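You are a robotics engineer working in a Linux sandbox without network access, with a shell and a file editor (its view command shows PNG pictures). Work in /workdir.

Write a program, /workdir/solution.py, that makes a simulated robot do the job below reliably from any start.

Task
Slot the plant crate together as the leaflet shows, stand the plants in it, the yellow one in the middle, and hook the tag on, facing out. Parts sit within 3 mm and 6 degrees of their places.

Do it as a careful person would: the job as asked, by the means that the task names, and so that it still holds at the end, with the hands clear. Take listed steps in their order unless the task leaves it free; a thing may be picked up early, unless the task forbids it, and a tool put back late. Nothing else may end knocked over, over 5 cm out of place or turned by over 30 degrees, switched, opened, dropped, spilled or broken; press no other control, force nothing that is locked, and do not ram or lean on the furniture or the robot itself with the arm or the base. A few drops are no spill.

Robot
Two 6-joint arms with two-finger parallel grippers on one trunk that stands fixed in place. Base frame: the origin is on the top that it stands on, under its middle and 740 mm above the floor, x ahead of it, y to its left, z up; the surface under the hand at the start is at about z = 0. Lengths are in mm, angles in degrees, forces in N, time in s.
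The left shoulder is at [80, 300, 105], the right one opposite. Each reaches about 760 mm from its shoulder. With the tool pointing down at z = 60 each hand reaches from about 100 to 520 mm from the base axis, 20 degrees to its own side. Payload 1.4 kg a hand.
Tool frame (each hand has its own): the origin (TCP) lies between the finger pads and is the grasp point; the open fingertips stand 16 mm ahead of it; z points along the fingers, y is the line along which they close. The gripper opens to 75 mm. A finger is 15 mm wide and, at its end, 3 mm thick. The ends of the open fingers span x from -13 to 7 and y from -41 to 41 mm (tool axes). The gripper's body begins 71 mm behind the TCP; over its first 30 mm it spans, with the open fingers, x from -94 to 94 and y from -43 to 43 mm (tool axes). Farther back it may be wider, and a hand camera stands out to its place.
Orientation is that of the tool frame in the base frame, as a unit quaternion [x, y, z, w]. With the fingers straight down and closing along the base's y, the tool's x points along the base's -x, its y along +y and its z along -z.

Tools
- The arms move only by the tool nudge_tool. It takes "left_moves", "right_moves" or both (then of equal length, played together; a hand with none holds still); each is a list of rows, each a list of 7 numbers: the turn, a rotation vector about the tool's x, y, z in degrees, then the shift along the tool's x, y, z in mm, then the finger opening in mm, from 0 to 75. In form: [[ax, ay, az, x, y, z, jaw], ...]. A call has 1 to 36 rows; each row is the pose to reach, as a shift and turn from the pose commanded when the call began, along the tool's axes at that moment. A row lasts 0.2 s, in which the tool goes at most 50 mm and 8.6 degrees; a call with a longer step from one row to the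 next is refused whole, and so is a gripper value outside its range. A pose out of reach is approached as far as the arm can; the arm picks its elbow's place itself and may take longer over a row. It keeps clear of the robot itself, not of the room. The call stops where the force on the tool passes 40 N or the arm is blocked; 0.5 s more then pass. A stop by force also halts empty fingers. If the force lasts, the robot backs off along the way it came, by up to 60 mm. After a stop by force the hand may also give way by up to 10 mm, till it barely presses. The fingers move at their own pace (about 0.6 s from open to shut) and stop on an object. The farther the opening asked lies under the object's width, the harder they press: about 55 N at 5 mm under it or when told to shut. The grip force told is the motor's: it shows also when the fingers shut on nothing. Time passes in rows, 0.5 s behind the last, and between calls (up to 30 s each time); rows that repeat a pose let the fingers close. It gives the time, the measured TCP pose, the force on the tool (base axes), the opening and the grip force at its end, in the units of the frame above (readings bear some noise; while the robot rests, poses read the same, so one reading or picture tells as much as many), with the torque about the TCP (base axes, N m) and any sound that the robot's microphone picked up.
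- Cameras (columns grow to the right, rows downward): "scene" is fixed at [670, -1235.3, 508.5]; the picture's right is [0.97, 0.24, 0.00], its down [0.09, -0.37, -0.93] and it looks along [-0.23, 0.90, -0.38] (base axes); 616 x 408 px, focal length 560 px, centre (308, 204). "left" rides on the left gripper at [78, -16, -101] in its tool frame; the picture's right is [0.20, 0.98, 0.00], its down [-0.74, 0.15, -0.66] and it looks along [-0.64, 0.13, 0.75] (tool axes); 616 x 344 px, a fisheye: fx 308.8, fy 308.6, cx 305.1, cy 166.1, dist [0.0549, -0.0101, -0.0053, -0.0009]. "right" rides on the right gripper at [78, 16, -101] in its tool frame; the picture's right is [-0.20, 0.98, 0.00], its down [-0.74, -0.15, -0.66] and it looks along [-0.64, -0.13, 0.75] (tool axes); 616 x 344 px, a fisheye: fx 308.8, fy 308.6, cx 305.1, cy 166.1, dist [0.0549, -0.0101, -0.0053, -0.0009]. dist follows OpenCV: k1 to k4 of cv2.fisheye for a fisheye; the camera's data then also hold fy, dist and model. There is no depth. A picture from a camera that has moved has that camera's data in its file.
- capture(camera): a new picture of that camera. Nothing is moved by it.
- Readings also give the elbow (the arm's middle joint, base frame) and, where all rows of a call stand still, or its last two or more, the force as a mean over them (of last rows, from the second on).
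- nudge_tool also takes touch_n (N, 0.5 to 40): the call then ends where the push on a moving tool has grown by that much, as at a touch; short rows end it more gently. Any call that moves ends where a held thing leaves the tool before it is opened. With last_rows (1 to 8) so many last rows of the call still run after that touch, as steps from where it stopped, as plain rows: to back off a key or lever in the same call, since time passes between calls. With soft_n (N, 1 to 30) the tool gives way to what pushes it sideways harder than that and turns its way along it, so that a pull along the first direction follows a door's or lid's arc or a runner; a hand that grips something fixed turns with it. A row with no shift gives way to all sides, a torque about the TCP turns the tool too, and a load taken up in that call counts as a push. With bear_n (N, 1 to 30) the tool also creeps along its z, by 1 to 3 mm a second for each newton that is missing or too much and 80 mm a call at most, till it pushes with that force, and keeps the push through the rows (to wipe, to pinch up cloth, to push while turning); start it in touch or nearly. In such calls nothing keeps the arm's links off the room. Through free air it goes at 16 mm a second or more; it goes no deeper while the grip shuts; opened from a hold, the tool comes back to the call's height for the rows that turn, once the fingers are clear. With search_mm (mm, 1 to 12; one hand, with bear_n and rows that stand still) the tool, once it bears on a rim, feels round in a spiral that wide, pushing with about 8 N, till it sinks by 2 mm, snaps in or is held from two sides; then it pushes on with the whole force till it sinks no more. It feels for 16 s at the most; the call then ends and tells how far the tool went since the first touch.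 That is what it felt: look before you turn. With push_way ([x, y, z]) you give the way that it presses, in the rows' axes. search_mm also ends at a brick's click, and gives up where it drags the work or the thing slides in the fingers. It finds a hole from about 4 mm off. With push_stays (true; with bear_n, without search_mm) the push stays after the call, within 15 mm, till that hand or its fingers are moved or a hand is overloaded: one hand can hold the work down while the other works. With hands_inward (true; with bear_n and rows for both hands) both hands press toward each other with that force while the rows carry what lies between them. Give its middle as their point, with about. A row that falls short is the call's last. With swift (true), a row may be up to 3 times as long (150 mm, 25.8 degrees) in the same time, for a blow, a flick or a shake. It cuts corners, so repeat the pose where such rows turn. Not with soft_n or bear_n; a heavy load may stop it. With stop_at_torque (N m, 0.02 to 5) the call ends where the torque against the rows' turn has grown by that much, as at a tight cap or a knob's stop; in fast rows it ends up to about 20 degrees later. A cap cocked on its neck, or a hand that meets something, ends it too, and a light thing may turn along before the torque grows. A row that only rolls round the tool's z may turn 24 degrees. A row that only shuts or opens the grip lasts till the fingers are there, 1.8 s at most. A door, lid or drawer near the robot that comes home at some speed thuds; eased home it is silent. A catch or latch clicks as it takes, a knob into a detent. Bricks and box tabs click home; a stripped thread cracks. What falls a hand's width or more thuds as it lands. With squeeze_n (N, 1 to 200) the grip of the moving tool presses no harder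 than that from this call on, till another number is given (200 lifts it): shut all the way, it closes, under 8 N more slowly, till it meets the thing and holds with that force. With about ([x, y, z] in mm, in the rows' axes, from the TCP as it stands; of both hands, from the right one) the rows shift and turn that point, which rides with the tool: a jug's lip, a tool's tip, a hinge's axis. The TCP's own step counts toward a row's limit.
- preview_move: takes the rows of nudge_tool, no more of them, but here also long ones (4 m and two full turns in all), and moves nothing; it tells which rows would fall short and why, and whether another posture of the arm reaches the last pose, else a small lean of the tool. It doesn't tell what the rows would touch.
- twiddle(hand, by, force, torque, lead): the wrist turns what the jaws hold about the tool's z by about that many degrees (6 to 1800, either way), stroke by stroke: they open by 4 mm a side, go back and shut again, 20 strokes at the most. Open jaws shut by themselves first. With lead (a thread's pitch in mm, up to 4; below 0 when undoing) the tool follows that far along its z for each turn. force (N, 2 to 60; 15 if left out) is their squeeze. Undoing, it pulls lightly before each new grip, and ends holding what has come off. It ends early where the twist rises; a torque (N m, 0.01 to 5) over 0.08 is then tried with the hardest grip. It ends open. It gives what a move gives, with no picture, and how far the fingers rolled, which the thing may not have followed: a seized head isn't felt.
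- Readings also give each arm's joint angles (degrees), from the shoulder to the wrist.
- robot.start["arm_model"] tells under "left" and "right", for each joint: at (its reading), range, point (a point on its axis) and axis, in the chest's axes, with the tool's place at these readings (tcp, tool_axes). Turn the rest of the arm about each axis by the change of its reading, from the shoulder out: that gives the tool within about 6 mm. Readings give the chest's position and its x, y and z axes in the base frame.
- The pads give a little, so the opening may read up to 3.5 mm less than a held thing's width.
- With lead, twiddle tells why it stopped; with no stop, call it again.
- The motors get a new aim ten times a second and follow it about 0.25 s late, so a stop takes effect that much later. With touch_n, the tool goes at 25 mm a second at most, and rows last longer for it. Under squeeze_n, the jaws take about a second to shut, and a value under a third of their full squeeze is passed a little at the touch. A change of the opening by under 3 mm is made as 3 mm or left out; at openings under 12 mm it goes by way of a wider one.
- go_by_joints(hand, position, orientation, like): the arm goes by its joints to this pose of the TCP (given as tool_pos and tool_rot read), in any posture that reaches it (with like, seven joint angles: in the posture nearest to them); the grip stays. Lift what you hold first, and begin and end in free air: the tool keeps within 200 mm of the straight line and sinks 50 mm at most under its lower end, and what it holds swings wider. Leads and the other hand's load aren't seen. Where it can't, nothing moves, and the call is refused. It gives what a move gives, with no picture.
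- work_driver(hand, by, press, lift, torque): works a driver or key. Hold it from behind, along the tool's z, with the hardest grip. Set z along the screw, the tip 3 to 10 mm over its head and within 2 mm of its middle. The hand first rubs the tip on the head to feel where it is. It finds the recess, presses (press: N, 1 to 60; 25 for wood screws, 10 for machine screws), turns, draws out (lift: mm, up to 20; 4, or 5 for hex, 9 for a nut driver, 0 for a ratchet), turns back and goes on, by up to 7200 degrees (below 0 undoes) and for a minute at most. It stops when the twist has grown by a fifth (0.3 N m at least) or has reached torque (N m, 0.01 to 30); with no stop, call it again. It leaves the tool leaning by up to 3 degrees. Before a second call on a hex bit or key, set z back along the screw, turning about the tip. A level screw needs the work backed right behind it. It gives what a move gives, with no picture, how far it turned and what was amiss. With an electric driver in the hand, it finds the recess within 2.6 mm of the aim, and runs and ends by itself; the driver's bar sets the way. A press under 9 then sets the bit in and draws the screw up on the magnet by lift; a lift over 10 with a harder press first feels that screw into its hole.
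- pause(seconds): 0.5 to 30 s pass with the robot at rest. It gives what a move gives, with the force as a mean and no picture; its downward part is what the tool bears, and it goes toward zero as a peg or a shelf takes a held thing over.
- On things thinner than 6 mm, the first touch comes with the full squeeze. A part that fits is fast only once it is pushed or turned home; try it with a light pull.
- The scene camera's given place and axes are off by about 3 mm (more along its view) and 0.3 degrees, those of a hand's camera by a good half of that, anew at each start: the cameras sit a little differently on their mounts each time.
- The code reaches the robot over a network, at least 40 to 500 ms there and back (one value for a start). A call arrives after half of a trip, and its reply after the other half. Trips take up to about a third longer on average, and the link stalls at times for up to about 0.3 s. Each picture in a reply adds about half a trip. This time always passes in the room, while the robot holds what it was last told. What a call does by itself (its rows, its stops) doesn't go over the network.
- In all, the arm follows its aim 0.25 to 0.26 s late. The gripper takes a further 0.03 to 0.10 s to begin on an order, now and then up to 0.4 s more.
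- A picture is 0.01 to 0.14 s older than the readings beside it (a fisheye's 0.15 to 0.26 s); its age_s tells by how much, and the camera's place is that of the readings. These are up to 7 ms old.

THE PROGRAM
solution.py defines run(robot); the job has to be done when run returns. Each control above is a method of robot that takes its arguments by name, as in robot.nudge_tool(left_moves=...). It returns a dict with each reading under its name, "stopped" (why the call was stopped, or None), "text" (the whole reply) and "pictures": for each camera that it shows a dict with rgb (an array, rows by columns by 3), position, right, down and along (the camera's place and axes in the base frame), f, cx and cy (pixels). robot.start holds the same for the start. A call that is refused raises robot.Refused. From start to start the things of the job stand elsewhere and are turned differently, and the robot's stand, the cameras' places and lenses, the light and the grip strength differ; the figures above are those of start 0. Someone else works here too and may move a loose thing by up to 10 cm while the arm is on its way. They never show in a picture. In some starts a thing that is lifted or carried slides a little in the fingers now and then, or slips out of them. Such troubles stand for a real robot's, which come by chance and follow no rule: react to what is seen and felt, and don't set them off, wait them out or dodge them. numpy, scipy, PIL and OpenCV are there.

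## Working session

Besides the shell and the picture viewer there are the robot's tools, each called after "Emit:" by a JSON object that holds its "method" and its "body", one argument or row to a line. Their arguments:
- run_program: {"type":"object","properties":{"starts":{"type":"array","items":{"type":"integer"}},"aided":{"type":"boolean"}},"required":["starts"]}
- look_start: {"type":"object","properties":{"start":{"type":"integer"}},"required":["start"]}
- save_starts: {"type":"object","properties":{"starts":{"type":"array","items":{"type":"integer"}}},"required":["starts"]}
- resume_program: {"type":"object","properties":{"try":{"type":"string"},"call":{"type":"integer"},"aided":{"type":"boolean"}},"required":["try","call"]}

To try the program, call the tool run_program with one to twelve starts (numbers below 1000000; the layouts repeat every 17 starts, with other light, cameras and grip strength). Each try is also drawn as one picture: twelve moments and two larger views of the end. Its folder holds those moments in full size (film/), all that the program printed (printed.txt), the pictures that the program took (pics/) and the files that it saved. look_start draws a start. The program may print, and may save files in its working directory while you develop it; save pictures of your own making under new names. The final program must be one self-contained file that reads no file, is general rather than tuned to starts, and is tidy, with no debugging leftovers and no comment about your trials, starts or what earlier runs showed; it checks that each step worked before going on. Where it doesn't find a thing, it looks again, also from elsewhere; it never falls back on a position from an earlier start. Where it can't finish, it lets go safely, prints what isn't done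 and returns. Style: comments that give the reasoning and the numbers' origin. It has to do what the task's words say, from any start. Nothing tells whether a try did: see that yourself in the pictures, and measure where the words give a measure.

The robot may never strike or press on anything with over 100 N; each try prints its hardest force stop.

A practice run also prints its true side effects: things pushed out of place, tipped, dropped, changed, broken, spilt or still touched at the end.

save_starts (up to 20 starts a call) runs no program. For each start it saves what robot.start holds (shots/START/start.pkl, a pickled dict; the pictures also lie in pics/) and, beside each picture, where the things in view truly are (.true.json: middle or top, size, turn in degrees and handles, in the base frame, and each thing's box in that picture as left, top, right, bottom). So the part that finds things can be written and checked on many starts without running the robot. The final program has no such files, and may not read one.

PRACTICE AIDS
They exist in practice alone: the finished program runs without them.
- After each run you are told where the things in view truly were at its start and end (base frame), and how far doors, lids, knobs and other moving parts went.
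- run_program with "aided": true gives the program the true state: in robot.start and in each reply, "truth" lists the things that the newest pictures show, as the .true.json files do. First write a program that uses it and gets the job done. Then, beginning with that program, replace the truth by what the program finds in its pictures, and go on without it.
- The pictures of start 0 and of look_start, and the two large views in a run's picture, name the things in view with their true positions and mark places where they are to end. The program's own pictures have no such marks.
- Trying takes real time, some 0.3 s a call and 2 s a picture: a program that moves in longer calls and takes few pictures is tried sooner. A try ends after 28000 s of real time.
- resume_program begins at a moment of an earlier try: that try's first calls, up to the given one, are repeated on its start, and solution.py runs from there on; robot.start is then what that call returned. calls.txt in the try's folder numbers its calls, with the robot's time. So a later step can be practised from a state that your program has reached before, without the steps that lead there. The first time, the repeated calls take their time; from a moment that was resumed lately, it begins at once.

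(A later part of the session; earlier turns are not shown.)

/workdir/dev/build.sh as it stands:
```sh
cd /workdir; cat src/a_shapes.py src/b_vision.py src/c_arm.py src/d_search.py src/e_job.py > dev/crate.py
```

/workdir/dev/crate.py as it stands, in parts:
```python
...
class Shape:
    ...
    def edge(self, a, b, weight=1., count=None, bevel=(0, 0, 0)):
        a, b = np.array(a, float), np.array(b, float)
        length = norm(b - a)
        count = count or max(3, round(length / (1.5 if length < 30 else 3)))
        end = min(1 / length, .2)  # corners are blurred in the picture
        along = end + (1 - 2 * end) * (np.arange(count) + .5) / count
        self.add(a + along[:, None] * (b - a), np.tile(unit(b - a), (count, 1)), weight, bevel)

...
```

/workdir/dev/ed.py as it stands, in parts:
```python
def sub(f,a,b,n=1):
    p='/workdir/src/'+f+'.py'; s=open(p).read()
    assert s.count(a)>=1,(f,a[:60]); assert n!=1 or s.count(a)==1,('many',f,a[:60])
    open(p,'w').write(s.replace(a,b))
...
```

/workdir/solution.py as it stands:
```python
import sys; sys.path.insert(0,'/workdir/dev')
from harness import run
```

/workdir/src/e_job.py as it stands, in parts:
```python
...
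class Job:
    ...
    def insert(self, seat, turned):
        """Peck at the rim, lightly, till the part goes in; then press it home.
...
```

```bash
cd /workdir; cat src/d_search.py; sed -n 1,300p src/e_job.py
```

```text
# ---------------------------------------------------------------- finding things

def level_camera(belief, shots):
    """Joint offsets from a sweep: both sight lines to a feature share a plane with the camera's way."""
    sift, matcher = cv2.SIFT_create(700), cv2.BFMatcher()
    features = [sift.detectAndCompute(cv2.cvtColor(v.rgb, cv2.COLOR_RGB2GRAY), v.free) for v, _ in shots]
    pairs = []
    for i, ((keys_a, a), (keys_b, b)) in enumerate(zip(features, features[1:])):
        if len(keys_a) > 10 and len(keys_b) > 10:
            good = [m for m, n in matcher.knnMatch(a, b, k=2) if m.distance < .7 * n.distance]
            if len(good) > 10:
                pairs.append((i, shots[i][0].rays(np.array([keys_a[m.queryIdx].pt for m in good])),
                              shots[i + 1][0].rays(np.array([keys_b[m.trainIdx].pt for m in good]))))
    q = np.array([q for _, q in shots])
    mean, spread = belief.offset.copy(), np.sqrt(np.diag(belief.P)[belief.OFFSET])

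    def misses(offset):
        C = belief.arm.forward(q + offset) @ CAMERA
        result = [(offset - mean) / spread]
        for i, a, b in pairs:
            way, a, b = C[i + 1, :3, 3] - C[i, :3, 3], a @ C[i, :3, :3].T, b @ C[i + 1, :3, :3].T
            angle = np.degrees((unit(np.cross(way, a)) * b).sum(1))
            # False matches are capped, and a pair counts as 3 readings good to 0.1 degrees,
            # because all its features share the noise of the joint readings.
            result.append(.4 * np.arctan(angle / .4) / .1 * np.sqrt(3 / len(a)))
        return np.concatenate(result)

    result = least_squares(misses, mean)
    belief.reset(belief.OFFSET, result.x, np.full(6, .15))
    belief.P[belief.OFFSET, belief.OFFSET] += inv(result.jac.T @ result.jac)


class Plan:
    """Pictures laid over each other on a grid, as seen from above at a chosen height."""
    STEP = 4.

    def __init__(self, shots, centre, reach):
        self.shots = shots
        ticks = np.arange(-reach, reach + 1, self.STEP)
        self.grid = np.stack(np.meshgrid(centre[0] + ticks, centre[1] + ticks, [0.], indexing='ij'), -1)[:, :, 0]

    def layer(self, z, read, unseen):
        """Mean over the pictures of read(view, camera rotation, points, row, column)."""
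        total, count = .2 * unseen, .2
        for view, camera in self.shots:
            points = apply(inv(camera), self.grid + z * UP).astype(np.float32)
            row, column, shows = view.cells(view.project(points))
            weight = shows * np.minimum(1, (300 / norm(points, axis=-1)) ** 2)  # near pictures are sharper
            total, count = total + weight * read(view, camera[:3, :3], points, row, column), count + weight
        return (total / count).astype(np.float32)

    def edges(self, z):
        angles = np.arange(DIRECTIONS) * np.pi / DIRECTIONS
        tangents = np.c_[np.cos(angles), np.sin(angles), 0 * angles]
        edges = self.layer(z, lambda view, R, points, row, column: view.edge_maps(1)[
            view.direction(points, (tangents @ R)[:, None, None].astype(np.float32)), row, column], .1)
        return edges - cv2.GaussianBlur(edges.mean(0), (0, 0), 4)  # else clutter fits any outline

    def colour(self, z, mask):
        return self.layer(z, lambda view, R, points, row, column: cv2.GaussianBlur(
            mask(*np.moveaxis(view.image, -1, 0)).astype(np.float32), (0, 0), 2)[row, column], .3)

    def peaks(self, score, count):
        """Grid cells of the highest scores, 20 mm apart at least."""
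        score = score.copy()
        for _ in range(count):
            cell = np.unravel_index(score.argmax(), score.shape)
            yield cell
            score[norm(self.grid - self.grid[cell], axis=-1) < 20] = -np.inf

    def outlines(self, pieces):
        """Likely x, y, yaw of the pieces, by sliding their upper edges over the grid at every turn."""
        rows = []
        for piece in pieces:
            shape = piece.shape
            points, tangents = apply(piece.at, shape.points), shape.tangents @ piece.at[:3, :3].T
            upper = (np.abs(tangents[:, 2]) < .1) & (shape.points[:, 2] > shape.points[:, 2].min() + 1)
            if not shape.is_round:
                rows.append(np.c_[points, np.arctan2(tangents[:, 1], tangents[:, 0]), shape.weight][upper])
        rows = np.vstack(rows)
        total = np.cumsum(np.sqrt(rows[:, 4]))
        x, y, z, angle, _ = rows[np.searchsorted(total, np.linspace(0, total[-1] * .999, 220))].T
        z = 2 * np.rint(z / 2)
        pad, size = int(np.hypot(x, y).max() / self.STEP) + 2, len(self.grid)
        layers = {h: np.pad(self.edges(h), ((0, 0), (pad, pad), (pad, pad)))
                  for h in np.unique(z)}
        best, best_yaw = np.zeros((size, size)), np.zeros((size, size))
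        for yaw in range(-180, 180, 3):
            cells = np.rint(apply(flat(yaw=yaw), np.c_[x, y, z]) / self.STEP).astype(int) + pad
            directions = np.rint((angle + np.radians(yaw)) / np.pi * DIRECTIONS).astype(int) % DIRECTIONS
            score = np.zeros((size, size), np.float32)
            for (i, j, _), h, d in zip(cells, z, directions):
                score += layers[h][d, i:i + size, j:j + size]
            best_yaw[score > best] = yaw
            best = np.maximum(best, score)
        return [(*self.grid[cell][:2], best_yaw[cell]) for cell in self.peaks(best, 5)]

    def plants(self, blossom):
        """Likely places of plants: blossom 80 mm over the table with terracotta under it."""
        score = self.colour(80, blossom) * (self.colour(20, terracotta) + .1) * (self.colour(45, terracotta) + .1)
        score = cv2.GaussianBlur(score, (0, 0), 2)
        return [(*self.grid[cell][:2], 0) for cell in self.peaks(score, 10) if score[cell] > .05]


# Ratios of the channels, so that they hold in any light; pale wood has blue above half its green.
def pink(r, g, b):
    return (r > 2 * g) & (b > g) & (r > 1.3 * b) & (r > 30)


def yellow(r, g, b):
    return (b < .38 * g) & (g > .58 * r) & (r > g) & (r > 50)


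def terracotta(r, g, b):
    return (g > .3 * r) & (g < .62 * r) & (b < .9 * g) & (r > 30)


def blooms(view, T, blossom):
    """Whether that colour shows over a pot at T (camera frame); None if the place is out of view."""
    points = np.array(list(itertools.product(range(-15, 16, 5), range(-15, 16, 5), (75, 85))))
    row, column, shows = view.cells(view.project(apply(T, points)))
    if shows.mean() > .7:
        return bool(blossom(*view.image[row, column][shows].T).mean() > .08)


# ---------------------------------------------------------------- the job

CRAMPED = 35.  # the cost of a pose in which the hand has 2 mm of air on two sides
SEATED = (1, 1, 1, 1, 1, 2.5)  # how far a piece that went home may be from its place


class Seat:
    """A place in the crate, and the piece that has been fitted there."""

    def __init__(self, kind, at, after=(), blossom=None):
        self.kind, self.at, self.after, self.blossom, self.piece = kind, at, after, blossom, None
        self.hover = 80 - at[2, 3] if kind is POT else kind.rims[0] + 7  # a pot has to pass the posts

    def home(self):
        """Where the piece belongs on the floor, given how the pieces that bear it really stand."""
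        if self.kind in (LONG, END):
            a, b = (seat.piece.at for seat in self.after)
            ends = []
            for post, other in (a, b), (b, a):
                bottoms = apply(post, [(5.9, GROOVE_OFFSET, POST_HEIGHT), (GROOVE_OFFSET, 5.9, POST_HEIGHT)])
                ends.append(bottoms[norm(bottoms - other[:3, 3], axis=1).argmin()])
            dx, dy, _ = ends[0] - ends[1]
            return flat(*np.mean(ends, 0)[:2], np.degrees(np.arctan2(dy, dx)), FLOOR_TOP)
        if self.kind is TAG:
            top = apply(self.after[0].piece.at, [(0, 0, SLAT_HEIGHT)])[0]
            return flat(0, top[1], 0, top[2])
        return self.at


def crate_seats():
    """In the leaflet's order; the crate's front is its -y side."""
    posts = [Seat(POST, flat(x, y, yaw, FLOOR_TOP)) for x, y, yaw in MORTISES]
    longs = [Seat(LONG, flat(0, y, 0, FLOOR_TOP), after) for y, after in ((47.5, posts[::2]), (-47.5, posts[1::2]))]
    ends = [Seat(END, flat(x, 0, 90, FLOOR_TOP), after) for x, after in ((114.5, posts[:2]), (-114.5, posts[2:]))]
    # The near hole is the tightest for the hand, so it gets the nearest plant, which is held most steeply.
    pots = [Seat(POT, flat(x, 0, 0, POT_HOLE_BOTTOM), blossom=pink if x else yellow) for x in POT_HOLES]
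    return posts + longs + ends + pots + [Seat(TAG, flat(0, -47.5, 0, FLOOR_TOP + SLAT_HEIGHT), longs[1:])]


class Job:
    # Survey rings: radius, height and tilt of the hand.  The first shows nearly all within reach.
    RINGS = (250, 180, 13), (180, 150, 0), (330, 200, 22)

    def __init__(self, robot):
        def pieces(kind, places):
            return [Piece(kind.shape, at, kind) for at in places]

        kit = [('crate floor', [Piece(floor_shape())]),
               ('timber board', [Piece(rack_shape())] + pieces(POST, POST_SOCKETS)
                + pieces(LONG, LONG_HOLDERS) + pieces(END, END_HOLDERS)),
               ('plant board', [Piece(tray_shape())] + pieces(TAG, [TAG_ON_STAND]))]
        kit += [(name + ' plant', pieces(POT, [np.eye(4)])) for name in ('pink', 'yellow', 'other pink')]
        kit += [('loose part', [])]
        self.things = [Thing(name, slice(Belief.THINGS + 3 * i, Belief.THINGS + 3 * i + 3), parts)
                       for i, (name, parts) in enumerate(kit)]
        self.floor, self.rack, self.tray, *self.plants, self.loose = self.things
        self.blossom = {plant.pieces[0]: b for plant, b in zip(self.plants, (pink, yellow, pink))}
        self.seats = crate_seats()
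        self.hand = Hand(robot, len(self.things))
        self.arm, self.belief = self.hand.arm, self.hand.belief
        self.held = self.goal = self.origin = None  # the piece in the fingers, its seat, and where it stood
        self.gripped = 0.  # the opening at which it was taken
        self.fallen = None  # a piece that has slipped out, and the point where that was noticed
        self.rng = np.random.default_rng(0)

    # ------------------------------------------------------------ the map

    def bodies(self):
        return [(p, self.belief.place(t) @ p.at) for t in self.things if t.known for p in t.pieces]

    def space(self, *without):
        return Space(self.hand, self.bodies(), without)

    def in_the_way(self, camera, pieces):
        """All else that may hide the pieces, in that camera's frame."""
        bodies = self.bodies() + ([(self.held, self.belief.tool() @ self.belief.in_hand())] if self.held else [])
        return [(p.shape, inv(camera) @ T) for p, T in bodies if p not in pieces]

    def hand_skin(self, opening):
        if not self.held:
            return skin(opening)
        load = self.held.shape.skin()
        return skin(self.held.kind.width, np.c_[apply(self.belief.in_hand(), load[:, :3]), load[:, 3]])

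    # ------------------------------------------------------------ moving

    def aimed(self):
        return self.arm.forward(self.hand.command + self.belief.offset)

    def route(self, start, end, opening, ground=0.):
        return self.space().route(start, end, self.hand_skin(opening), self.rng, ground)

    def travel(self, T, opening=None):
        """Up to cruising height and over to the point of it that is nearest to T."""
        hand = self.hand
        opening = hand.jaw if opening is None else opening
        space, points = self.space(), self.hand_skin(max(opening, hand.jaw))
        first, last = (hand.joints(space.above(P, points)) for P in (self.aimed(), T))
        if norm(first - hand.command) > .5:
            hand.play(hand.rows(self.route(hand.command, first, hand.jaw), 20))
        hand.play(hand.rows(self.route(first, last, opening, CRUISE - 18)), None if self.held else opening)

    def move(self, T):
        self.hand.play(self.hand.rows(self.route(self.hand.command, self.hand.joints(T), self.hand.jaw), 20))

    def approach(self, T, away):
        """From cruising height, or from near by, to T along the line from T + away."""
        start = self.hand.joints(shifted(T, away))
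        self.hand.ease(T, away, self.route(self.hand.command, start, self.hand.jaw)[:-1])

    # ------------------------------------------------------------ looking

    def match(self, view, pieces, where, least, doubts):
        """Whether the picture shows the pieces at where(x), or None if too little of them is in view.

        Each of the doubts lets more of the state give way.  They are tried in turn till the
        outline fits well, and a bolder one has to fit clearly better to be believed.
        """
        belief, best = self.belief, None
        others = self.in_the_way(belief.camera(), pieces)
        for rank, doubt in enumerate(doubts):
            for slot, spread in doubt:
                belief.loosen(slot, spread)
            prior = belief.expect(where)
            match = track(view, pieces, prior[0], prior[2], others, self.rng)
            if match.seen < least and not rank:
                return None
            score = match.share - .07 * rank
            if match.seen >= least and self.credible(view, match, pieces[0], others) and (not best or score > best[0]):
                best = score, belief.P.copy(), prior, match
            if best and best[0] > .8 - .07 * rank:
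                break
        if best:
            _, belief.P, prior, match = best
            belief.update(*prior, match)
            for piece, at in zip(pieces, match.places):
                piece.at = at
        return bool(best)

    def credible(self, view, match, piece, others):
        if piece.kind is POT and piece is not self.held:  # the pots are all alike
            if (blooms(view, match.T, self.blossom[piece]) is False
                    or any(shape is POT.shape and norm((T - match.T)[:3, 3]) < 40 for shape, T in others)):
                return False
        return match.share > .58 and match.surprise < 35

    def see(self, view, thing, least=None):
        """A loose thing creeps when it is touched; at second thought, it or the arm's errors have jumped."""
        doubts = [[(thing.slot, (.5, .5, .15))], [(thing.slot, (4, 4, 1.2)), (Belief.OFFSET, (0, *5 * [.4]))]]
        return self.match(view, thing.pieces, lambda x: self.belief.place(thing, x), least or thing.ample, doubts)

    def see_held(self, view):
        """The pads fix a flat part sideways, but between them it can slide and swing."""
        rock = .5 if self.held.kind is POT else .03
        doubts = [[(Belief.GRIP, spread)] for spread in (
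            (.5, rock / 2, .5, rock, .5, rock), (3, .1, 3, .7, 4, .5), (6, .1, 9, .7, 15, .5))]
        return self.match(view, [self.held], lambda x: self.belief.tool(x) @ self.belief.in_hand(x), 25, doubts)

    def look(self):
        view = self.hand.look()
        if self.held:
            if not self.holds():
                raise Retry('a %s has slipped' % self.held.kind.name)
            self.see_held(view)
        return view

    def look_at(self, point):
        """A picture that has the point just over the fingertips, taken from well above the work."""
        ways = np.array(list(itertools.product(range(0, 45, 5), range(230, 500, 30))))
        poses = np.array([aim(point, self.arm.bearing(point), tilt) @ pose(position=-far * SIGHT - CAMERA[:3, 3])
                          for tilt, far in ways])
        opening = self.hand.jaw if self.held else 75
        points = self.hand_skin(opening)
        cost = (self.space().cost(poses, points) + ways @ (.1, .1)
                + np.maximum(CRUISE + 25 - lowest(poses, points), 0))
        self.travel(poses[cost.argmin()], opening)
        return self.look()

    def observe(self, thing):
        """Take a picture and bring the held part and the thing up to date."""
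        view = self.look()
        if self.see(view, thing, 25) is False:  # its place is known closely, so a corner of it will do
            raise Moved(thing)
        return view

    def inspect(self, thing, piece):
        """Look over the thing before reaching in: from near by, the camera sees little of it."""
        view = self.look_at((self.belief.place(thing) @ piece.at)[:3, 3] * (1, 1, 0) + 30 * UP)
        if not self.see(view, thing):
            raise Moved(thing)
        group = (self.tray, *self.plants)
        for other in group if thing in group else ():
            if other.pieces and other is not thing:
                self.see(view, other)
        return view

    def refit(self, view, piece, spread, thing=None):
        """Measure how one piece sits in the crate: whether it was found, or None if it hardly shows."""
        camera = self.belief.camera()
        frame = inv(camera) @ self.belief.place(thing or self.floor)
        match = track(view, [Piece(piece.shape)], frame @ piece.at, np.diag(np.square(spread)),
                      self.in_the_way(camera, [piece]), self.rng)
        if match.seen >= 20 and match.share >= .55:
            piece.at = inv(frame) @ match.T
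            return True
        if piece.kind is POT:  # the slats hide the pot, but not its flowers
            return blooms(view, frame @ piece.at, self.blossom[piece])
        return None if match.seen < 30 else False

    def sweep(self, ring, bearings):
        """Pictures from along a ring round the arm's base, with the joint readings of each."""
        radius, height, tilt = ring
        poses = [aim(self.arm.around(b, radius, height), b, tilt) for b in bearings]
        self.travel(poses[0], 75)
        shots = []
        for T in poses:
            self.hand.play(self.hand.rows([self.hand.joints(T)]))
            shots.append((self.hand.look(), self.belief.q))
        return shots

    def locate(self, thing, shots, centre, reach):
        """Search the pictures for the thing, and put it on the map if its outline fits somewhere."""
        x = self.belief.x
        shots = [(view, self.arm.forward(q + self.belief.offset) @ CAMERA @ twist(x[Belief.MOUNT]))
                 for view, q in shots]
        plan, best = Plan(shots, centre, reach), (0, None, None)
        if thing in self.plants:
            taken = [T[:2, 3] for p, T in self.bodies() if p.kind is POT and p not in thing.pieces]
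            guesses = [g for g in plan.plants(self.blossom[thing.pieces[0]])
                       if all(norm(g[:2] - t) > 45 for t in taken)][:3]
        else:
            guesses = plan.outlines(thing.pieces)
        spread = np.diag(np.square([12, 12, 2, .6, .6, 2]))
        for guess in guesses:
            z = self.ground_at(guess[:2]) if thing in self.plants else 0.
            place = flat(*guess, z)
            sights = [(view, camera, inv(camera) @ place, self.in_the_way(camera, thing.pieces))
                      for view, camera in shots]
            sights.sort(key=lambda s: -Samples(s[0], posed(thing.pieces, s[2]), s[3]).weight.sum() / norm(s[2][:3, 3]))
            for view, camera, expected, others in sights[:2]:
                match = track(view, thing.pieces, expected, spread, others, self.rng)
                if match.seen > thing.ample and match.share > max(.6, best[0]):
                    best = match.share, camera @ match.T, z
        if best[0]:
            _, T, thing.z = best
            yaw = yaw_of(T)
            if thing is self.floor:  # the same both ways round: its front is the side the kit is laid out to
                front = yaw_of(self.belief.place(self.floor if thing.known else self.rack))
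                if len(thing.pieces) < 12:
                    yaw = front + (yaw - front + 90) % 180 - 90
            # At this low angle, a degree of doubt in the camera's pitch is 3 % of the distance.
            out = (T[:3, 3] - self.arm.base) * (1, 1, 0)
            self.belief.reset(thing.slot, (*T[:2, 3], yaw), (.015 * norm(out), .015 * norm(out), 2))
            self.belief.P[thing.slot, thing.slot] += np.outer(.03 * out, .03 * out)
            thing.known = True
        return bool(best[0])

    def ground_at(self, xy):
        local = np.abs(inv(self.belief.place(self.tray)) @ (*xy, 0, 1))
        return BOARD_TOP if self.tray.known and local[0] < 120 and local[1] < 150 else 0.

    def survey(self):
        bearings = np.arange(-60, 61, 15.)
        shots = self.sweep(self.RINGS[0], bearings)
        for ring in self.RINGS[1:]:
            bearings = bearings[::-1]
            shots += self.sweep(ring, bearings)
            if not self.rack.known:
                level_camera(self.belief, shots)
            for thing in self.rack, self.floor, self.tray, *self.plants:
                if not thing.known and (thing is self.rack or self.rack.known):
                    self.locate(thing, shots, self.arm.around(0, 350, 0), 520)
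            if all(thing.known for thing in self.things if thing.pieces):
                return
        raise GiveUp('not found: ' + ', '.join(t.name for t in self.things if t.pieces and not t.known))

    def find_again(self, thing):
        """Somebody may have moved it: look from above, then from farther and farther round."""
        centre = self.belief.place(thing)[:3, 3]
        view = self.look_at(centre + 30 * UP)
        self.belief.loosen(thing.slot, (6, 6, 2))
        if self.see(view, thing):
            return
        if self.locate(thing, [(view, self.belief.q)], centre, 320) and self.see(view, thing):
            return
        bearing, shots = self.arm.bearing(centre), []
        rings = sorted(self.RINGS, key=lambda ring: abs(ring[0] + 120 - norm(centre - self.arm.base)))
        for ring, span in zip(rings, (15, 30, 60)):
            shots += self.sweep(ring, np.unique(np.clip(bearing + np.arange(-span, span + 1, 15), -75, 65)))
            if self.locate(thing, shots, centre, 320 + 3 * span):
                return
        raise GiveUp('the %s cannot be found' % thing.name)

    # ------------------------------------------------------------ choosing grasps

    def rate(self, kind, place, grasps, space, opening, lift, lean=0.):
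        """Cost of each grasp on a part at that place, and the turn of the part that gives it."""
        ways = np.array(list(itertools.product(kind.yaws, np.unique([-lean, 0, lean]))))
        turns = np.array([flat(yaw=yaw) @ pose(turn([roll, 0, 0])) for yaw, roll in ways])
```

```bash
cd /workdir; sed -n 300,660p src/e_job.py
```

```text
        turns = np.array([flat(yaw=yaw) @ pose(turn([roll, 0, 0])) for yaw, roll in ways])
        T = place @ turns[:, None] @ grasps
        cost = (space.cost(T, skin(opening)) + .5 * space.cost(backed(T, kind.run_in), skin(opening))
                + .5 * space.cost(shifted(T, lift), skin(kind.width)) + np.abs(ways[:, 1:]))
        return cost.min(0), turns[cost.argmin(0)]

    def rate_seat(self, seat, grasps):
        kind = seat.kind
        return self.rate(kind, self.belief.place(self.floor) @ seat.home(), grasps, self.space(),
                         kind.release, (seat.hover + 16) * UP)

    def way_out(self, thing, piece):
        """Up out of the holder; where that is free, also inward, as the arm reaches higher there."""
        kind, place = piece.kind, self.belief.place(thing) @ piece.at
        if thing is self.floor:
            return (kind.rims[0] + 12) * UP
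        inward = unit((self.arm.base - place[:3, 3]) * (1, 1, 0))
        free = {POT: 12 * inward, TAG: 22 * (inward @ place[:3, 0]) * place[:3, 0]}
        return kind.lift * UP + free.get(kind, 0)

    def open_seats(self, kind, piece=None):
        return [s for s in self.seats if s.kind is kind and not s.piece
                and (piece is None or s.blossom is self.blossom.get(piece))]

    def sources(self, kind):
        """The pieces still to be fitted, each with the thing it is on, nearest first."""
        fitted = [s.piece for s in self.seats]
        return sorted(((t, p) for t in self.things for p in t.of(kind) if p not in fitted),
                      key=lambda s: norm((self.belief.place(s[0]) @ s[1].at)[:3, 3] - self.arm.base))

    def choose(self, kind):
        """The next piece, with the thing it is on, its turn, its grasp and its seat."""
        sources, seats = self.sources(kind), self.open_seats(kind)
        grasps, extra = (np.array(column) for column in zip(*kind.grasps))

        def take_cost(t, p, space):
            lean = 3.5 * (kind in (LONG, END) and t is self.rack)  # a holder lets a slat lean by 5 degrees
            return self.rate(kind, self.belief.place(t) @ p.at, grasps, space, kind.opening, self.way_out(t, p), lean)

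        takes = [take_cost(t, p, self.space(p)) for t, p in sources]
        puts = np.array([self.rate_seat(seat, grasps)[0] for seat in seats])
        if kind is POT:
            # One that is too far for a grasp that also suits the crate is taken anyhow, and set down nearer.
            for (seat, put), (source, take) in itertools.product(zip(seats, puts), zip(sources, takes)):
                cost = take[0] + extra + np.minimum(put, 2 * CRAMPED)
                if seat.blossom is self.blossom[source[1]] and cost.min() < 4 * CRAMPED:
                    return (*source, take[1][cost.argmin()], grasps[cost.argmin()], seat)
            raise GiveUp('no plant is within reach')
        # Each of the others must keep a seat that it can be taken to once its neighbours are gone.
        cleared = self.space(*(p for _, p in sources))
        later = np.array([take_cost(t, p, cleared)[0] for t, p in sources])[:, None] + puts + extra
        now = np.array([take for take, _ in takes])[:, None] + puts + extra
        later = np.minimum(later.min(2), 1000)
        total, i, j = min((now[i, j].min() + later[order, range(len(seats))].sum() - later[i, j], i, j)
                          for order in itertools.permutations(range(len(sources))) for j, i in enumerate(order))
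        if np.isinf(total):
            raise GiveUp('no grasp takes a %s to its place' % kind.name)
        best = now[i, j].argmin()
        return (*sources[i], takes[i][1][best], grasps[best], seats[j])

    # ------------------------------------------------------------ taking and putting

    def holds(self):
        return abs(self.hand.width - self.gripped) < 3

    def take(self, thing, piece, turned, grasp):
        kind, hand, belief = piece.kind, self.hand, self.belief

        def target():
            return belief.place(thing) @ piece.at @ turned @ grasp

        self.travel(backed(target(), kind.run_in), kind.opening)
        if kind in (POT, TAG):
            self.move(backed(target(), kind.run_in))
        before = target()
        self.observe(thing)
        if norm((target() - before)[:3, 3]) > 30:
            raise Retry('the %s is not where it seemed' % thing.name)
        lift = self.way_out(thing, piece)
        self.move(backed(target(), kind.run_in))
        hand.straight(target(), 5)
        self.observe(thing)
        if norm((target() - belief.tool())[:3, 3]) > 12:
            hand.balk(target(), 'the hand is not at the %s' % kind.name)
        # Shutting shakes the joints free of their friction, and the arm then settles on its command.
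        hand.straight(target())
        hand.set_jaw(0, squeeze_n=kind.squeeze)
        hand.set_jaw(0)
        if abs(hand.width - kind.width + 1) > 3.5:  # the pads give by about a millimetre
            hand.set_jaw(kind.opening)
            hand.slide(-kind.run_in * belief.tool()[:3, 2])
            raise Retry('the fingers did not close on the %s' % kind.name)
        # The pads square the part up; along them it sits as far off as the hand was.
        miss = untwist(inv(target()) @ belief.tool())
        belief.grasp, self.held, self.gripped = inv(grasp), piece, hand.width
        belief.reset(Belief.GRIP, (-miss[0], 0, -miss[2], 0, -miss[4], 0), (1.5, .15, 1.5, .25, 1, .25))
        self.origin = thing, piece.rest
        thing.pieces.remove(piece)
        piece.settle(np.eye(4))
        belief.loosen(thing.slot, (2, 2, .5))
        hand.slide(lift)
        self.look()

    def let_go(self, thing):
        """Open where the held part stands and draw back; it now belongs to the thing."""
        hand, belief, piece = self.hand, self.belief, self.held
        piece.settle(inv(belief.place(thing)) @ belief.tool() @ belief.in_hand())
        hand.relax()
        hand.set_jaw(piece.kind.release, squeeze_n=200)
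        self.held = None
        thing.pieces.append(piece)
        hand.slide(-piece.kind.run_in * belief.tool()[:3, 2])
        return piece

    def put(self):
        kind, belief = self.held.kind, self.belief
        self.inspect(self.floor, self.floor.pieces[0])
        grasp = inv(belief.in_hand())[None]
        ratings = [(seat, *self.rate_seat(seat, grasp)) for seat in self.open_seats(kind, self.held)]
        seat, cost, turns = min(ratings, key=lambda r: r[1][0] - 20 * (r[0] is self.goal))
        if kind is POT and cost[0] > CRAMPED and (grasp[0, 2, 2] > -.8 or np.isinf(cost[0])):
            return self.set_down()
        if np.isinf(cost[0]):
            raise GiveUp('the %s cannot be brought to its place' % kind.name)
        height = self.insert(seat, turns[0])
        seat.piece = self.let_go(self.floor)
        seat.piece.settle(seat.home() @ turns[0])
        if not self.refit(self.observe(self.floor), seat.piece, SEATED) or height > 2.5:
            self.confirm(self.inspect(self.floor, seat.piece), seat, height > 2.5 and kind is not POT)

    def confirm(self, view, seat, doubtful=False):
        """A piece that is seen out of its seat has to be taken again."""
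        piece = seat.piece
        if doubtful or self.refit(view, piece, SEATED) is False:
            if not self.refit(view, piece, (3, 3, 15, 4, 4, 6)):
                seat.piece = None
                raise GiveUp('a %s has left its place' % seat.kind.name)
            error = untwist(inv(piece.rest) @ piece.at)
            if norm(error[:3]) > 3 or norm(error[3:]) > 6:
                seat.piece = None
                piece.settle(piece.at)
                raise Retry('a %s is not home' % seat.kind.name)

    def insert(self, seat, turned):
        """Peck at the rim, lightly, till the part goes in; then press it home.

        Sliding about on the rim would only rock the posts.  So after each miss the hand
        rises, corrects what the picture showed, and comes down again.
        """
        kind, hand, belief = seat.kind, self.hand, self.belief
        foot = flat(z=kind.foot)

        def tool_for(x, y, yaw, height):
            return belief.place(self.floor) @ seat.home() @ turned @ flat(x, y, yaw, height) @ inv(belief.in_hand())

        def measure():
            """x, y, yaw and height of the part's foot against its home."""
            self.observe(self.floor)
            E = inv(belief.place(self.floor) @ seat.home() @ turned @ foot) @ belief.tool() @ belief.in_hand() @ foot
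            return np.array([E[0, 3], E[1, 3], yaw_of(E), E[2, 3]])

        def margin(error):
            """Positive where the part would go in."""
            across = np.abs(error[..., 1]) + kind.play[2] * np.abs(np.radians(error[..., 2]))
            return np.minimum(kind.play[0] - np.abs(error[..., 0]), kind.play[1] - across)

        # What the camera may have got wrong, weighted by how well it explains the misses so far.
        biases = self.rng.normal(size=(600, 3)) * kind.doubt
        odds = np.ones(len(biases))

        def chances(error):
            return np.clip(.5 + margin(error[..., None, :3] + biases), 0, 1)

        def descend(error):
            for rim in kind.rims:
                hand.slide(-(error[3] - rim + 6) * UP, 2)
                error = measure()
                if error[3] > rim - 3:
                    break
            return error

        entry, hover = kind.rims[0], seat.hover
        self.travel(tool_for(0, 0, 0, hover + 14))
        measure()
        for _ in range(3):
            self.approach(tool_for(0, 0, 0, hover), 14 * UP)
            error = measure()
            hand.learn(belief.tool())
            if kind is not POT or margin(error) > -2.5:
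                break
        wish, patience = np.zeros(3), 0
        for count in range(24):
            hand.ease(tool_for(*wish, entry + 3.5), (hover - entry + 7) * UP)
            before = measure()
            hand.learn(belief.tool(), max(1 / (count + 1.4), .35))  # a running mean
            patience += 1
            if chances(before) @ odds < (.8 - .1 * patience) * (chances(wish) @ odds):
                continue
            error = descend(before)
            if error[3] < kind.rims[-1] - 3:
                break
            odds *= 1 - .85 * chances(before)
            wish, patience = -biases[(chances(-biases) @ odds).argmax()], 0
        else:
            raise Retry('the %s does not go in' % kind.name)
        # The arm gives about 0.6 N for each mm that the command lies beyond the seat.  Where it is
        # blocked it slides off sideways, so the push ends there: the part drops the last bit by itself.
        for beyond in (2,) if kind is POT else (3, 6, 6, 6):
            hand.slide(-(error[3] + beyond) * UP, 6)
            error = measure()
            if error[3] < 1.5 or norm(error[:2]) > 4:
                break
        if error[3] > 8:
            raise Retry('the %s does not go home' % kind.name)
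        return max(error[3], 0)

    def spot(self, xy, yaw, space, air):
        """Pose of the held part standing at xy, if the ground is even there and it has that much air."""
        load = self.held.shape.skin()
        grounds = {self.ground_at(xy + d) for d in rectangle(0, 0, 30 + air, 30 + air)}
        place = flat(*xy, yaw, max(grounds) - load[:, 2].min())
        if len(grounds) == 1 and space.gaps(place, load + (0, 0, 25, 0)).min() > min(air, 22):
            return place

    def set_down(self):
        """Stand the held part on a free spot, where it can be taken again from above."""
        belief, kind = self.belief, self.held.kind
        space, grasp = self.space(), inv(belief.in_hand())
        heading = np.degrees(np.arctan2(-grasp[0, 1], grasp[1, 1]))
        best = np.inf, None
        for bearing, radius in itertools.product(range(-70, 20, 5), range(330, 500, 30)):
            place = self.spot(self.arm.around(bearing, radius, 0)[:2], bearing - heading, space, 30)
            if place is not None:
                cost, turns = self.rate(kind, place, grasp[None], space, kind.opening, 30 * UP)
                total = cost[0] + norm(place[:3, 3] - belief.tool()[:3, 3]) / 50
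                if total < best[0]:
                    best = total, place @ turns[0]
        if best[1] is None:
            raise GiveUp('there is no room to set the %s down' % kind.name)
        place = best[1]
        self.travel(shifted(place, 25 * UP) @ inv(belief.in_hand()))
        self.see(self.look(), self.tray)
        self.approach(shifted(place, -5 * UP) @ inv(belief.in_hand()), 30 * UP)
        self.stand(place)

    def stand(self, place):
        """Let go of the held part, which stands by itself about at that place."""
        belief = self.belief
        thing = next(t for t in self.plants if not t.pieces) if self.held.kind is POT else self.loose
        thing.z, thing.known = place[2, 3], True
        belief.reset(thing.slot, (*(belief.tool() @ belief.in_hand())[:2, 3], yaw_of(place)), (4, 4, 1))
        self.let_go(thing).settle(np.eye(4))

    def save_plant(self):
        """The pot has slid down and hangs by its flowers: stand it up, right here if there is room."""
        belief = self.belief
        belief.grasp = inv(belief.tool()) @ shifted(belief.tool() @ belief.in_hand(), -22 * UP)
        belief.reset(Belief.GRIP, 0, (6, 2, 6, 3, 6, 3))
        self.gripped = self.hand.width
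        self.look()
        T = belief.tool() @ belief.in_hand()
        place = self.spot(T[:2, 3], yaw_of(T), self.space(), 4)
        if place is None:
            return self.set_down()
        self.hand.slide((place[2, 3] - T[2, 3] - 2) * UP, 4)
        self.stand(place)

    def recover(self):
        """Put the piece that slipped out back on the map."""
        (piece, point), (thing, at) = self.fallen, self.origin
        piece.settle(at)
        if piece.kind is POT:
            thing.pieces.append(piece)
            self.fallen = None
            raise Moved(thing)
        view = self.look_at((self.belief.place(thing) @ at)[:3, 3] * (1, 1, 0) + 30 * UP)
        if thing.pieces and not self.see(view, thing):
            raise Moved(thing)
        if not self.refit(view, piece, (8, 1, .5, 2, .5, 1), thing):
            raise GiveUp('a %s has fallen' % piece.kind.name)
        piece.settle(at @ flat(x=(inv(at) @ piece.at)[0, 3]))
        thing.pieces.append(piece)
        self.fallen = None

    def withdraw(self):
        """Out of whatever the hand is in, the way it came."""
        T = self.belief.tool()
        if self.held:
            self.hand.set_jaw(0)  # if the part has slipped, the fingers may still be closing
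        if self.held and not self.holds():
            if self.held.kind is POT and self.hand.width > 25:
                return self.save_plant()
            self.fallen, self.held = (self.held, (T @ self.belief.in_hand())[:3, 3]), None
        low = lowest(T, self.hand_skin(self.hand.jaw)[-len(self.held.shape.skin()) if self.held else 0:])
        if low < 80:
            self.hand.relax()
            self.hand.slide((85 - low) * UP if self.held else -45 * T[:3, 2])

    # ------------------------------------------------------------ the whole

    def step(self):
        """Fit the next part in the leaflet's order; after the last one, look over the crate."""
        kind = self.held.kind if self.held else next(seat.kind for seat in self.seats if not seat.piece)
        if not self.held:
            if kind in (POT, TAG):
                self.inspect(*self.sources(kind)[0])
            *pick, self.goal = self.choose(kind)
            self.take(*pick)
        self.put()

    def do(self):
        self.survey()
        troubles, missing = {}, None
        while True:
            done = sum(bool(seat.piece) for seat in self.seats)
            try:
                if missing:
                    self.find_again(missing)
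                    missing = None
                if self.fallen:
                    self.recover()
                if done == len(self.seats):
                    view = self.inspect(self.floor, self.floor.pieces[0])
                    for seat in self.seats:
                        self.confirm(view, seat)
                    return
                self.step()
            except Retry as why:
                troubles[done] = troubles.get(done, 0) + 1
                if troubles[done] > 8:
                    raise GiveUp(why)
                print('Trying again:', why)
                missing = why.thing if isinstance(why, Moved) else missing
                with contextlib.suppress(Retry):  # then the way up to cruising height has to do
                    self.withdraw()

    def leave(self):
        """Set down what is still held, and take the hand away from the work."""
        with contextlib.suppress(Retry, GiveUp):
            if self.held:
                self.withdraw()
            if self.held:
                self.set_down()
        with contextlib.suppress(Retry):
            self.travel(aim(self.arm.around(-30, 250, 180), -30, 13), self.hand.jaw if self.held else 75)


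def run(robot):
    job = Job(robot)
    try:
        job.do()
        print('The crate is built, planted and tagged.')
    except (GiveUp, Retry) as why:
        left = [seat.kind.name for seat in job.seats if not seat.piece]
        print('Stopped: %s.  Not done: %s.' % (why, ', '.join(left) or 'the last check'))
    job.leave()
```

```bash
cd /workdir; cat dev/ed.py; python - <<'E'
import sys; sys.path.insert(0,'dev')
from ed import *
sub('src/e_job.py',"""        biases = self.rng.normal(size=(600, 3)) * kind.doubt
""","""        # A fifth of the guesses are far out, for when an outline has caught a wrong edge.
        biases = self.rng.normal(size=(750, 3)) * kind.doubt * np.repeat((1, 3), (600, 150))[:, None]
""")
E
sh dev/build.sh; cp dev/crate.py solution.py; python -c "import solution"; cat dev/harness.py
```

```text
def sub(f,a,b,n=1):
    p='/workdir/src/'+f+'.py'; s=open(p).read()
    assert s.count(a)>=1,(f,a[:60]); assert n!=1 or s.count(a)==1,('many',f,a[:60])
    open(p,'w').write(s.replace(a,b))
def cut(f,a,b,new):
    """replace from the start of a up to (not including) b"""
    p='/workdir/src/'+f+'.py'; s=open(p).read()
    i=s.index(a); j=s.index(b,i+1) if b else len(s)
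    open(p,'w').write(s[:i]+new+s[j:])
import sys,pickle,time,traceback,numpy as np,zlib
sys.path.insert(0,'/workdir/dev')
import crate as C
np.set_printoptions(precision=1,suppress=True,linewidth=220)
class Rec:
    def __init__(s,robot): s.r=robot; s.start=robot.start; s.log=[('start',{},robot.start)]; s.Refused=robot.Refused; s.t=0
    def __getattr__(s,n):
        def f(**k):
            r=getattr(s.r,n)(**k); s.log.append((n,k,r)); s.t=r.get('time',s.t); return r
        return f
class Play:
    class Refused(Exception): pass
    def __init__(s,log): s.all=log; s.start=log[0][2]; s.log=log[:1]; s.t=0
    def __getattr__(s,n):
        def f(**k):
            if len(s.log)>=len(s.all): raise EOFError
            e=s.all[len(s.log)]; assert e[0]==n,(len(s.log),n,e[0]); s.log.append(e); s.t=e[2].get('time',s.t); return e[2]
        return f
R=None; J=None
OUT=sys.stdout
def P(*a): print('[%d]'%(len(R.log)-1),*a,file=OUT,flush=True)
def say(*a):
    P('SAY',*a)
    if OUT is not sys.stdout: print(*a)

def wrap(cls,name,after=None,before=None):
    f=getattr(cls,name)
    def g(s,*a,**k):
        if before: before(s,*a,**k)
        r=f(s,*a,**k)
        if after: after(s,r,*a,**k)
        return r
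    setattr(cls,name,g)
last={}; OV=[]
_track=C.track
def track(view,pieces,expected,spread,others,rng):
    m=_track(view,pieces,expected,spread,others,rng); last.update(m=m,view=view,jump=C.untwist(C.inv(expected)@m.T),spread=spread); OV.append((len(R.log)-1,m.samples.pixels.astype(np.float32),m.found.copy(),m.share)); return m

def ms():
    m=last['m']; j=last['jump']; return 'n%d %.2f d%.0f'%(m.seen,m.share,j@C.inv(last['spread'])@j)
import io
STATES={}
SHARED=lambda:[C.POST,C.LONG,C.END,C.POT,C.TAG]+[k.shape for k in (C.POST,C.LONG,C.END,C.POT,C.TAG)]
class Pk(pickle.Pickler):
    def persistent_id(s,o):
        if o is R: return -1
        if isinstance(o,(C.Kind,C.Shape)):
            for i,k in enumerate(SHARED()):
                if o is k: return i
class Uk(pickle.Unpickler):
    def persistent_load(s,i): return R if i==-1 else SHARED()[i]
def snap(tag=None):
    f=io.BytesIO(); Pk(f).dump(J); STATES[len(R.log)-1 if tag is None else tag]=zlib.compress(f.getvalue())
def state(d,n):
    S=pickle.load(open('/workdir/runs/%s/states.pkl'%d,'rb'))
    if n not in S: print(list(S))
    return Uk(io.BytesIO(zlib.decompress(S[n]))).load()
def hook():
    C.track=track; C.print=say
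    _b=C.blooms
    def blooms(v,T,b):
        r=_b(v,T,b); pts=np.array(list(C.itertools.product(range(-15,16,5),range(-15,16,5),(75,85)))); ro,co,sh=v.cells(v.project(C.apply(T,pts)))
        if r is not None: P('    blooms',b.__name__,'%.2f'%b(*v.image[ro,co][sh].T).mean(),r)
        return r
    C.blooms=blooms
    def init(s,r,*a):
        global J; J=s
    wrap(C.Job,'__init__',init)
    wrap(C.Job,'see',lambda s,r,v,t,*a:P('  see',t.name,ms(),s.belief.x[t.slot],'off',s.belief.offset,'' if r else 'FAIL %s'%r))
    wrap(C.Job,'see_held',lambda s,r,v:P('  held',ms(),s.belief.x[18:24],'mount',s.belief.x[12:15],'w',s.hand.width,'' if r else 'FAIL'))
    wrap(C.Job,'refit',lambda s,r,v,p,sp,*a:P('  refit',p.kind.name,ms(),C.untwist(p.at),'' if r else 'FAIL %s'%r))
    wrap(C.Job,'locate',lambda s,r,t,*a:P('locate',t.name,r,s.belief.x[t.slot],t.z,'off',s.belief.offset))
    def tilt(T): return 'tilt %.0f'%np.degrees(np.arccos(-T[2,2]))
    wrap(C.Job,'take',before=lambda s,t,p,y,g:P('TAKE',p.kind.name,t.name,p.at[:2,3],'heading %.0f'%C.yaw_of(p.at@y@g@np.diag([-1.,1,-1,1])),tilt(g),'t',R.t,'cpu %.0f'%time.process_time()))
    wrap(C.Job,'insert',before=lambda s,seat,y:P('INSERT',seat.kind.name,seat.at[:2,3],'turn %.0f'%C.yaw_of(y)),after=lambda s,r,seat,y:P('HOME'))
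    wrap(C.Job,'choose',before=lambda s,*a:snap())
    wrap(C.Job,'put',before=lambda s,*a:snap())
    wrap(C.Job,'find_again',before=lambda s,t:P('FIND',t.name))
    wrap(C.Job,'set_down',before=lambda s:P('STAGE'))
    wrap(C.Hand,'learn',lambda s,r,*a:P('  lag',np.round(s.lag*10)))
    def prof(fr,ev,arg):
        if ev=='return' and fr.f_code.co_name=='measure' and arg is not None: P(' ERR',np.round(arg,2).tolist(),'F',R.log[-2][2].get('right_contact_force'))
        if ev=='return' and fr.f_code.co_name=='take' and 'miss' in fr.f_locals: P(' miss',fr.f_locals['miss'],'w',J.hand.width)
    sys.setprofile(prof)
def run(robot,live=True):
    global R,OUT
    if live: OUT=open('detail.txt','w')
    R=Rec(robot) if live else robot; hook()
    try: C.run(R)
    except EOFError: pass
    except Exception: say(traceback.format_exc())
    finally:
        sys.setprofile(None); P('end t',R.t,'cpu %.0f'%time.process_time())
        snap('end'); pickle.dump(STATES,open('states.pkl' if live else '/workdir/runs/%s/states.pkl'%sys.argv[1],'wb'))
        pickle.dump(OV,open('ov.pkl' if live else '/workdir/runs/%s/ov.pkl'%sys.argv[1],'wb'))
        if live:
            import cv2
            for n,k,r in R.log:
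                for p in r.get('pictures',{}).values(): p['rgb']=cv2.imencode('.png',np.ascontiguousarray(p['rgb']))[1]
            pickle.dump(R.log,open('log.pkl','wb'))
def load(d):
    import cv2
    L=pickle.load(open('/workdir/runs/%s/log.pkl'%d,'rb'))
    for n,k,r in L:
        for p in r.get('pictures',{}).values(): p['rgb']=cv2.imdecode(p['rgb'],1)
    return L
if __name__=='__main__':
  import harness; harness.run(harness.Play(load(sys.argv[1])[:int(sys.argv[2])+1 if len(sys.argv)>2 else None]),False)
Traceback (most recent call last):
  File "<stdin>", line 3, in <module>
  File "/workdir/dev/ed.py", line 2, in sub
    p='/workdir/src/'+f+'.py'; s=open(p).read()
                                 ~~~~^^^
FileNotFoundError: [Errno 2] No such file or directory: '/workdir/src/src/e_job.py.py'
```

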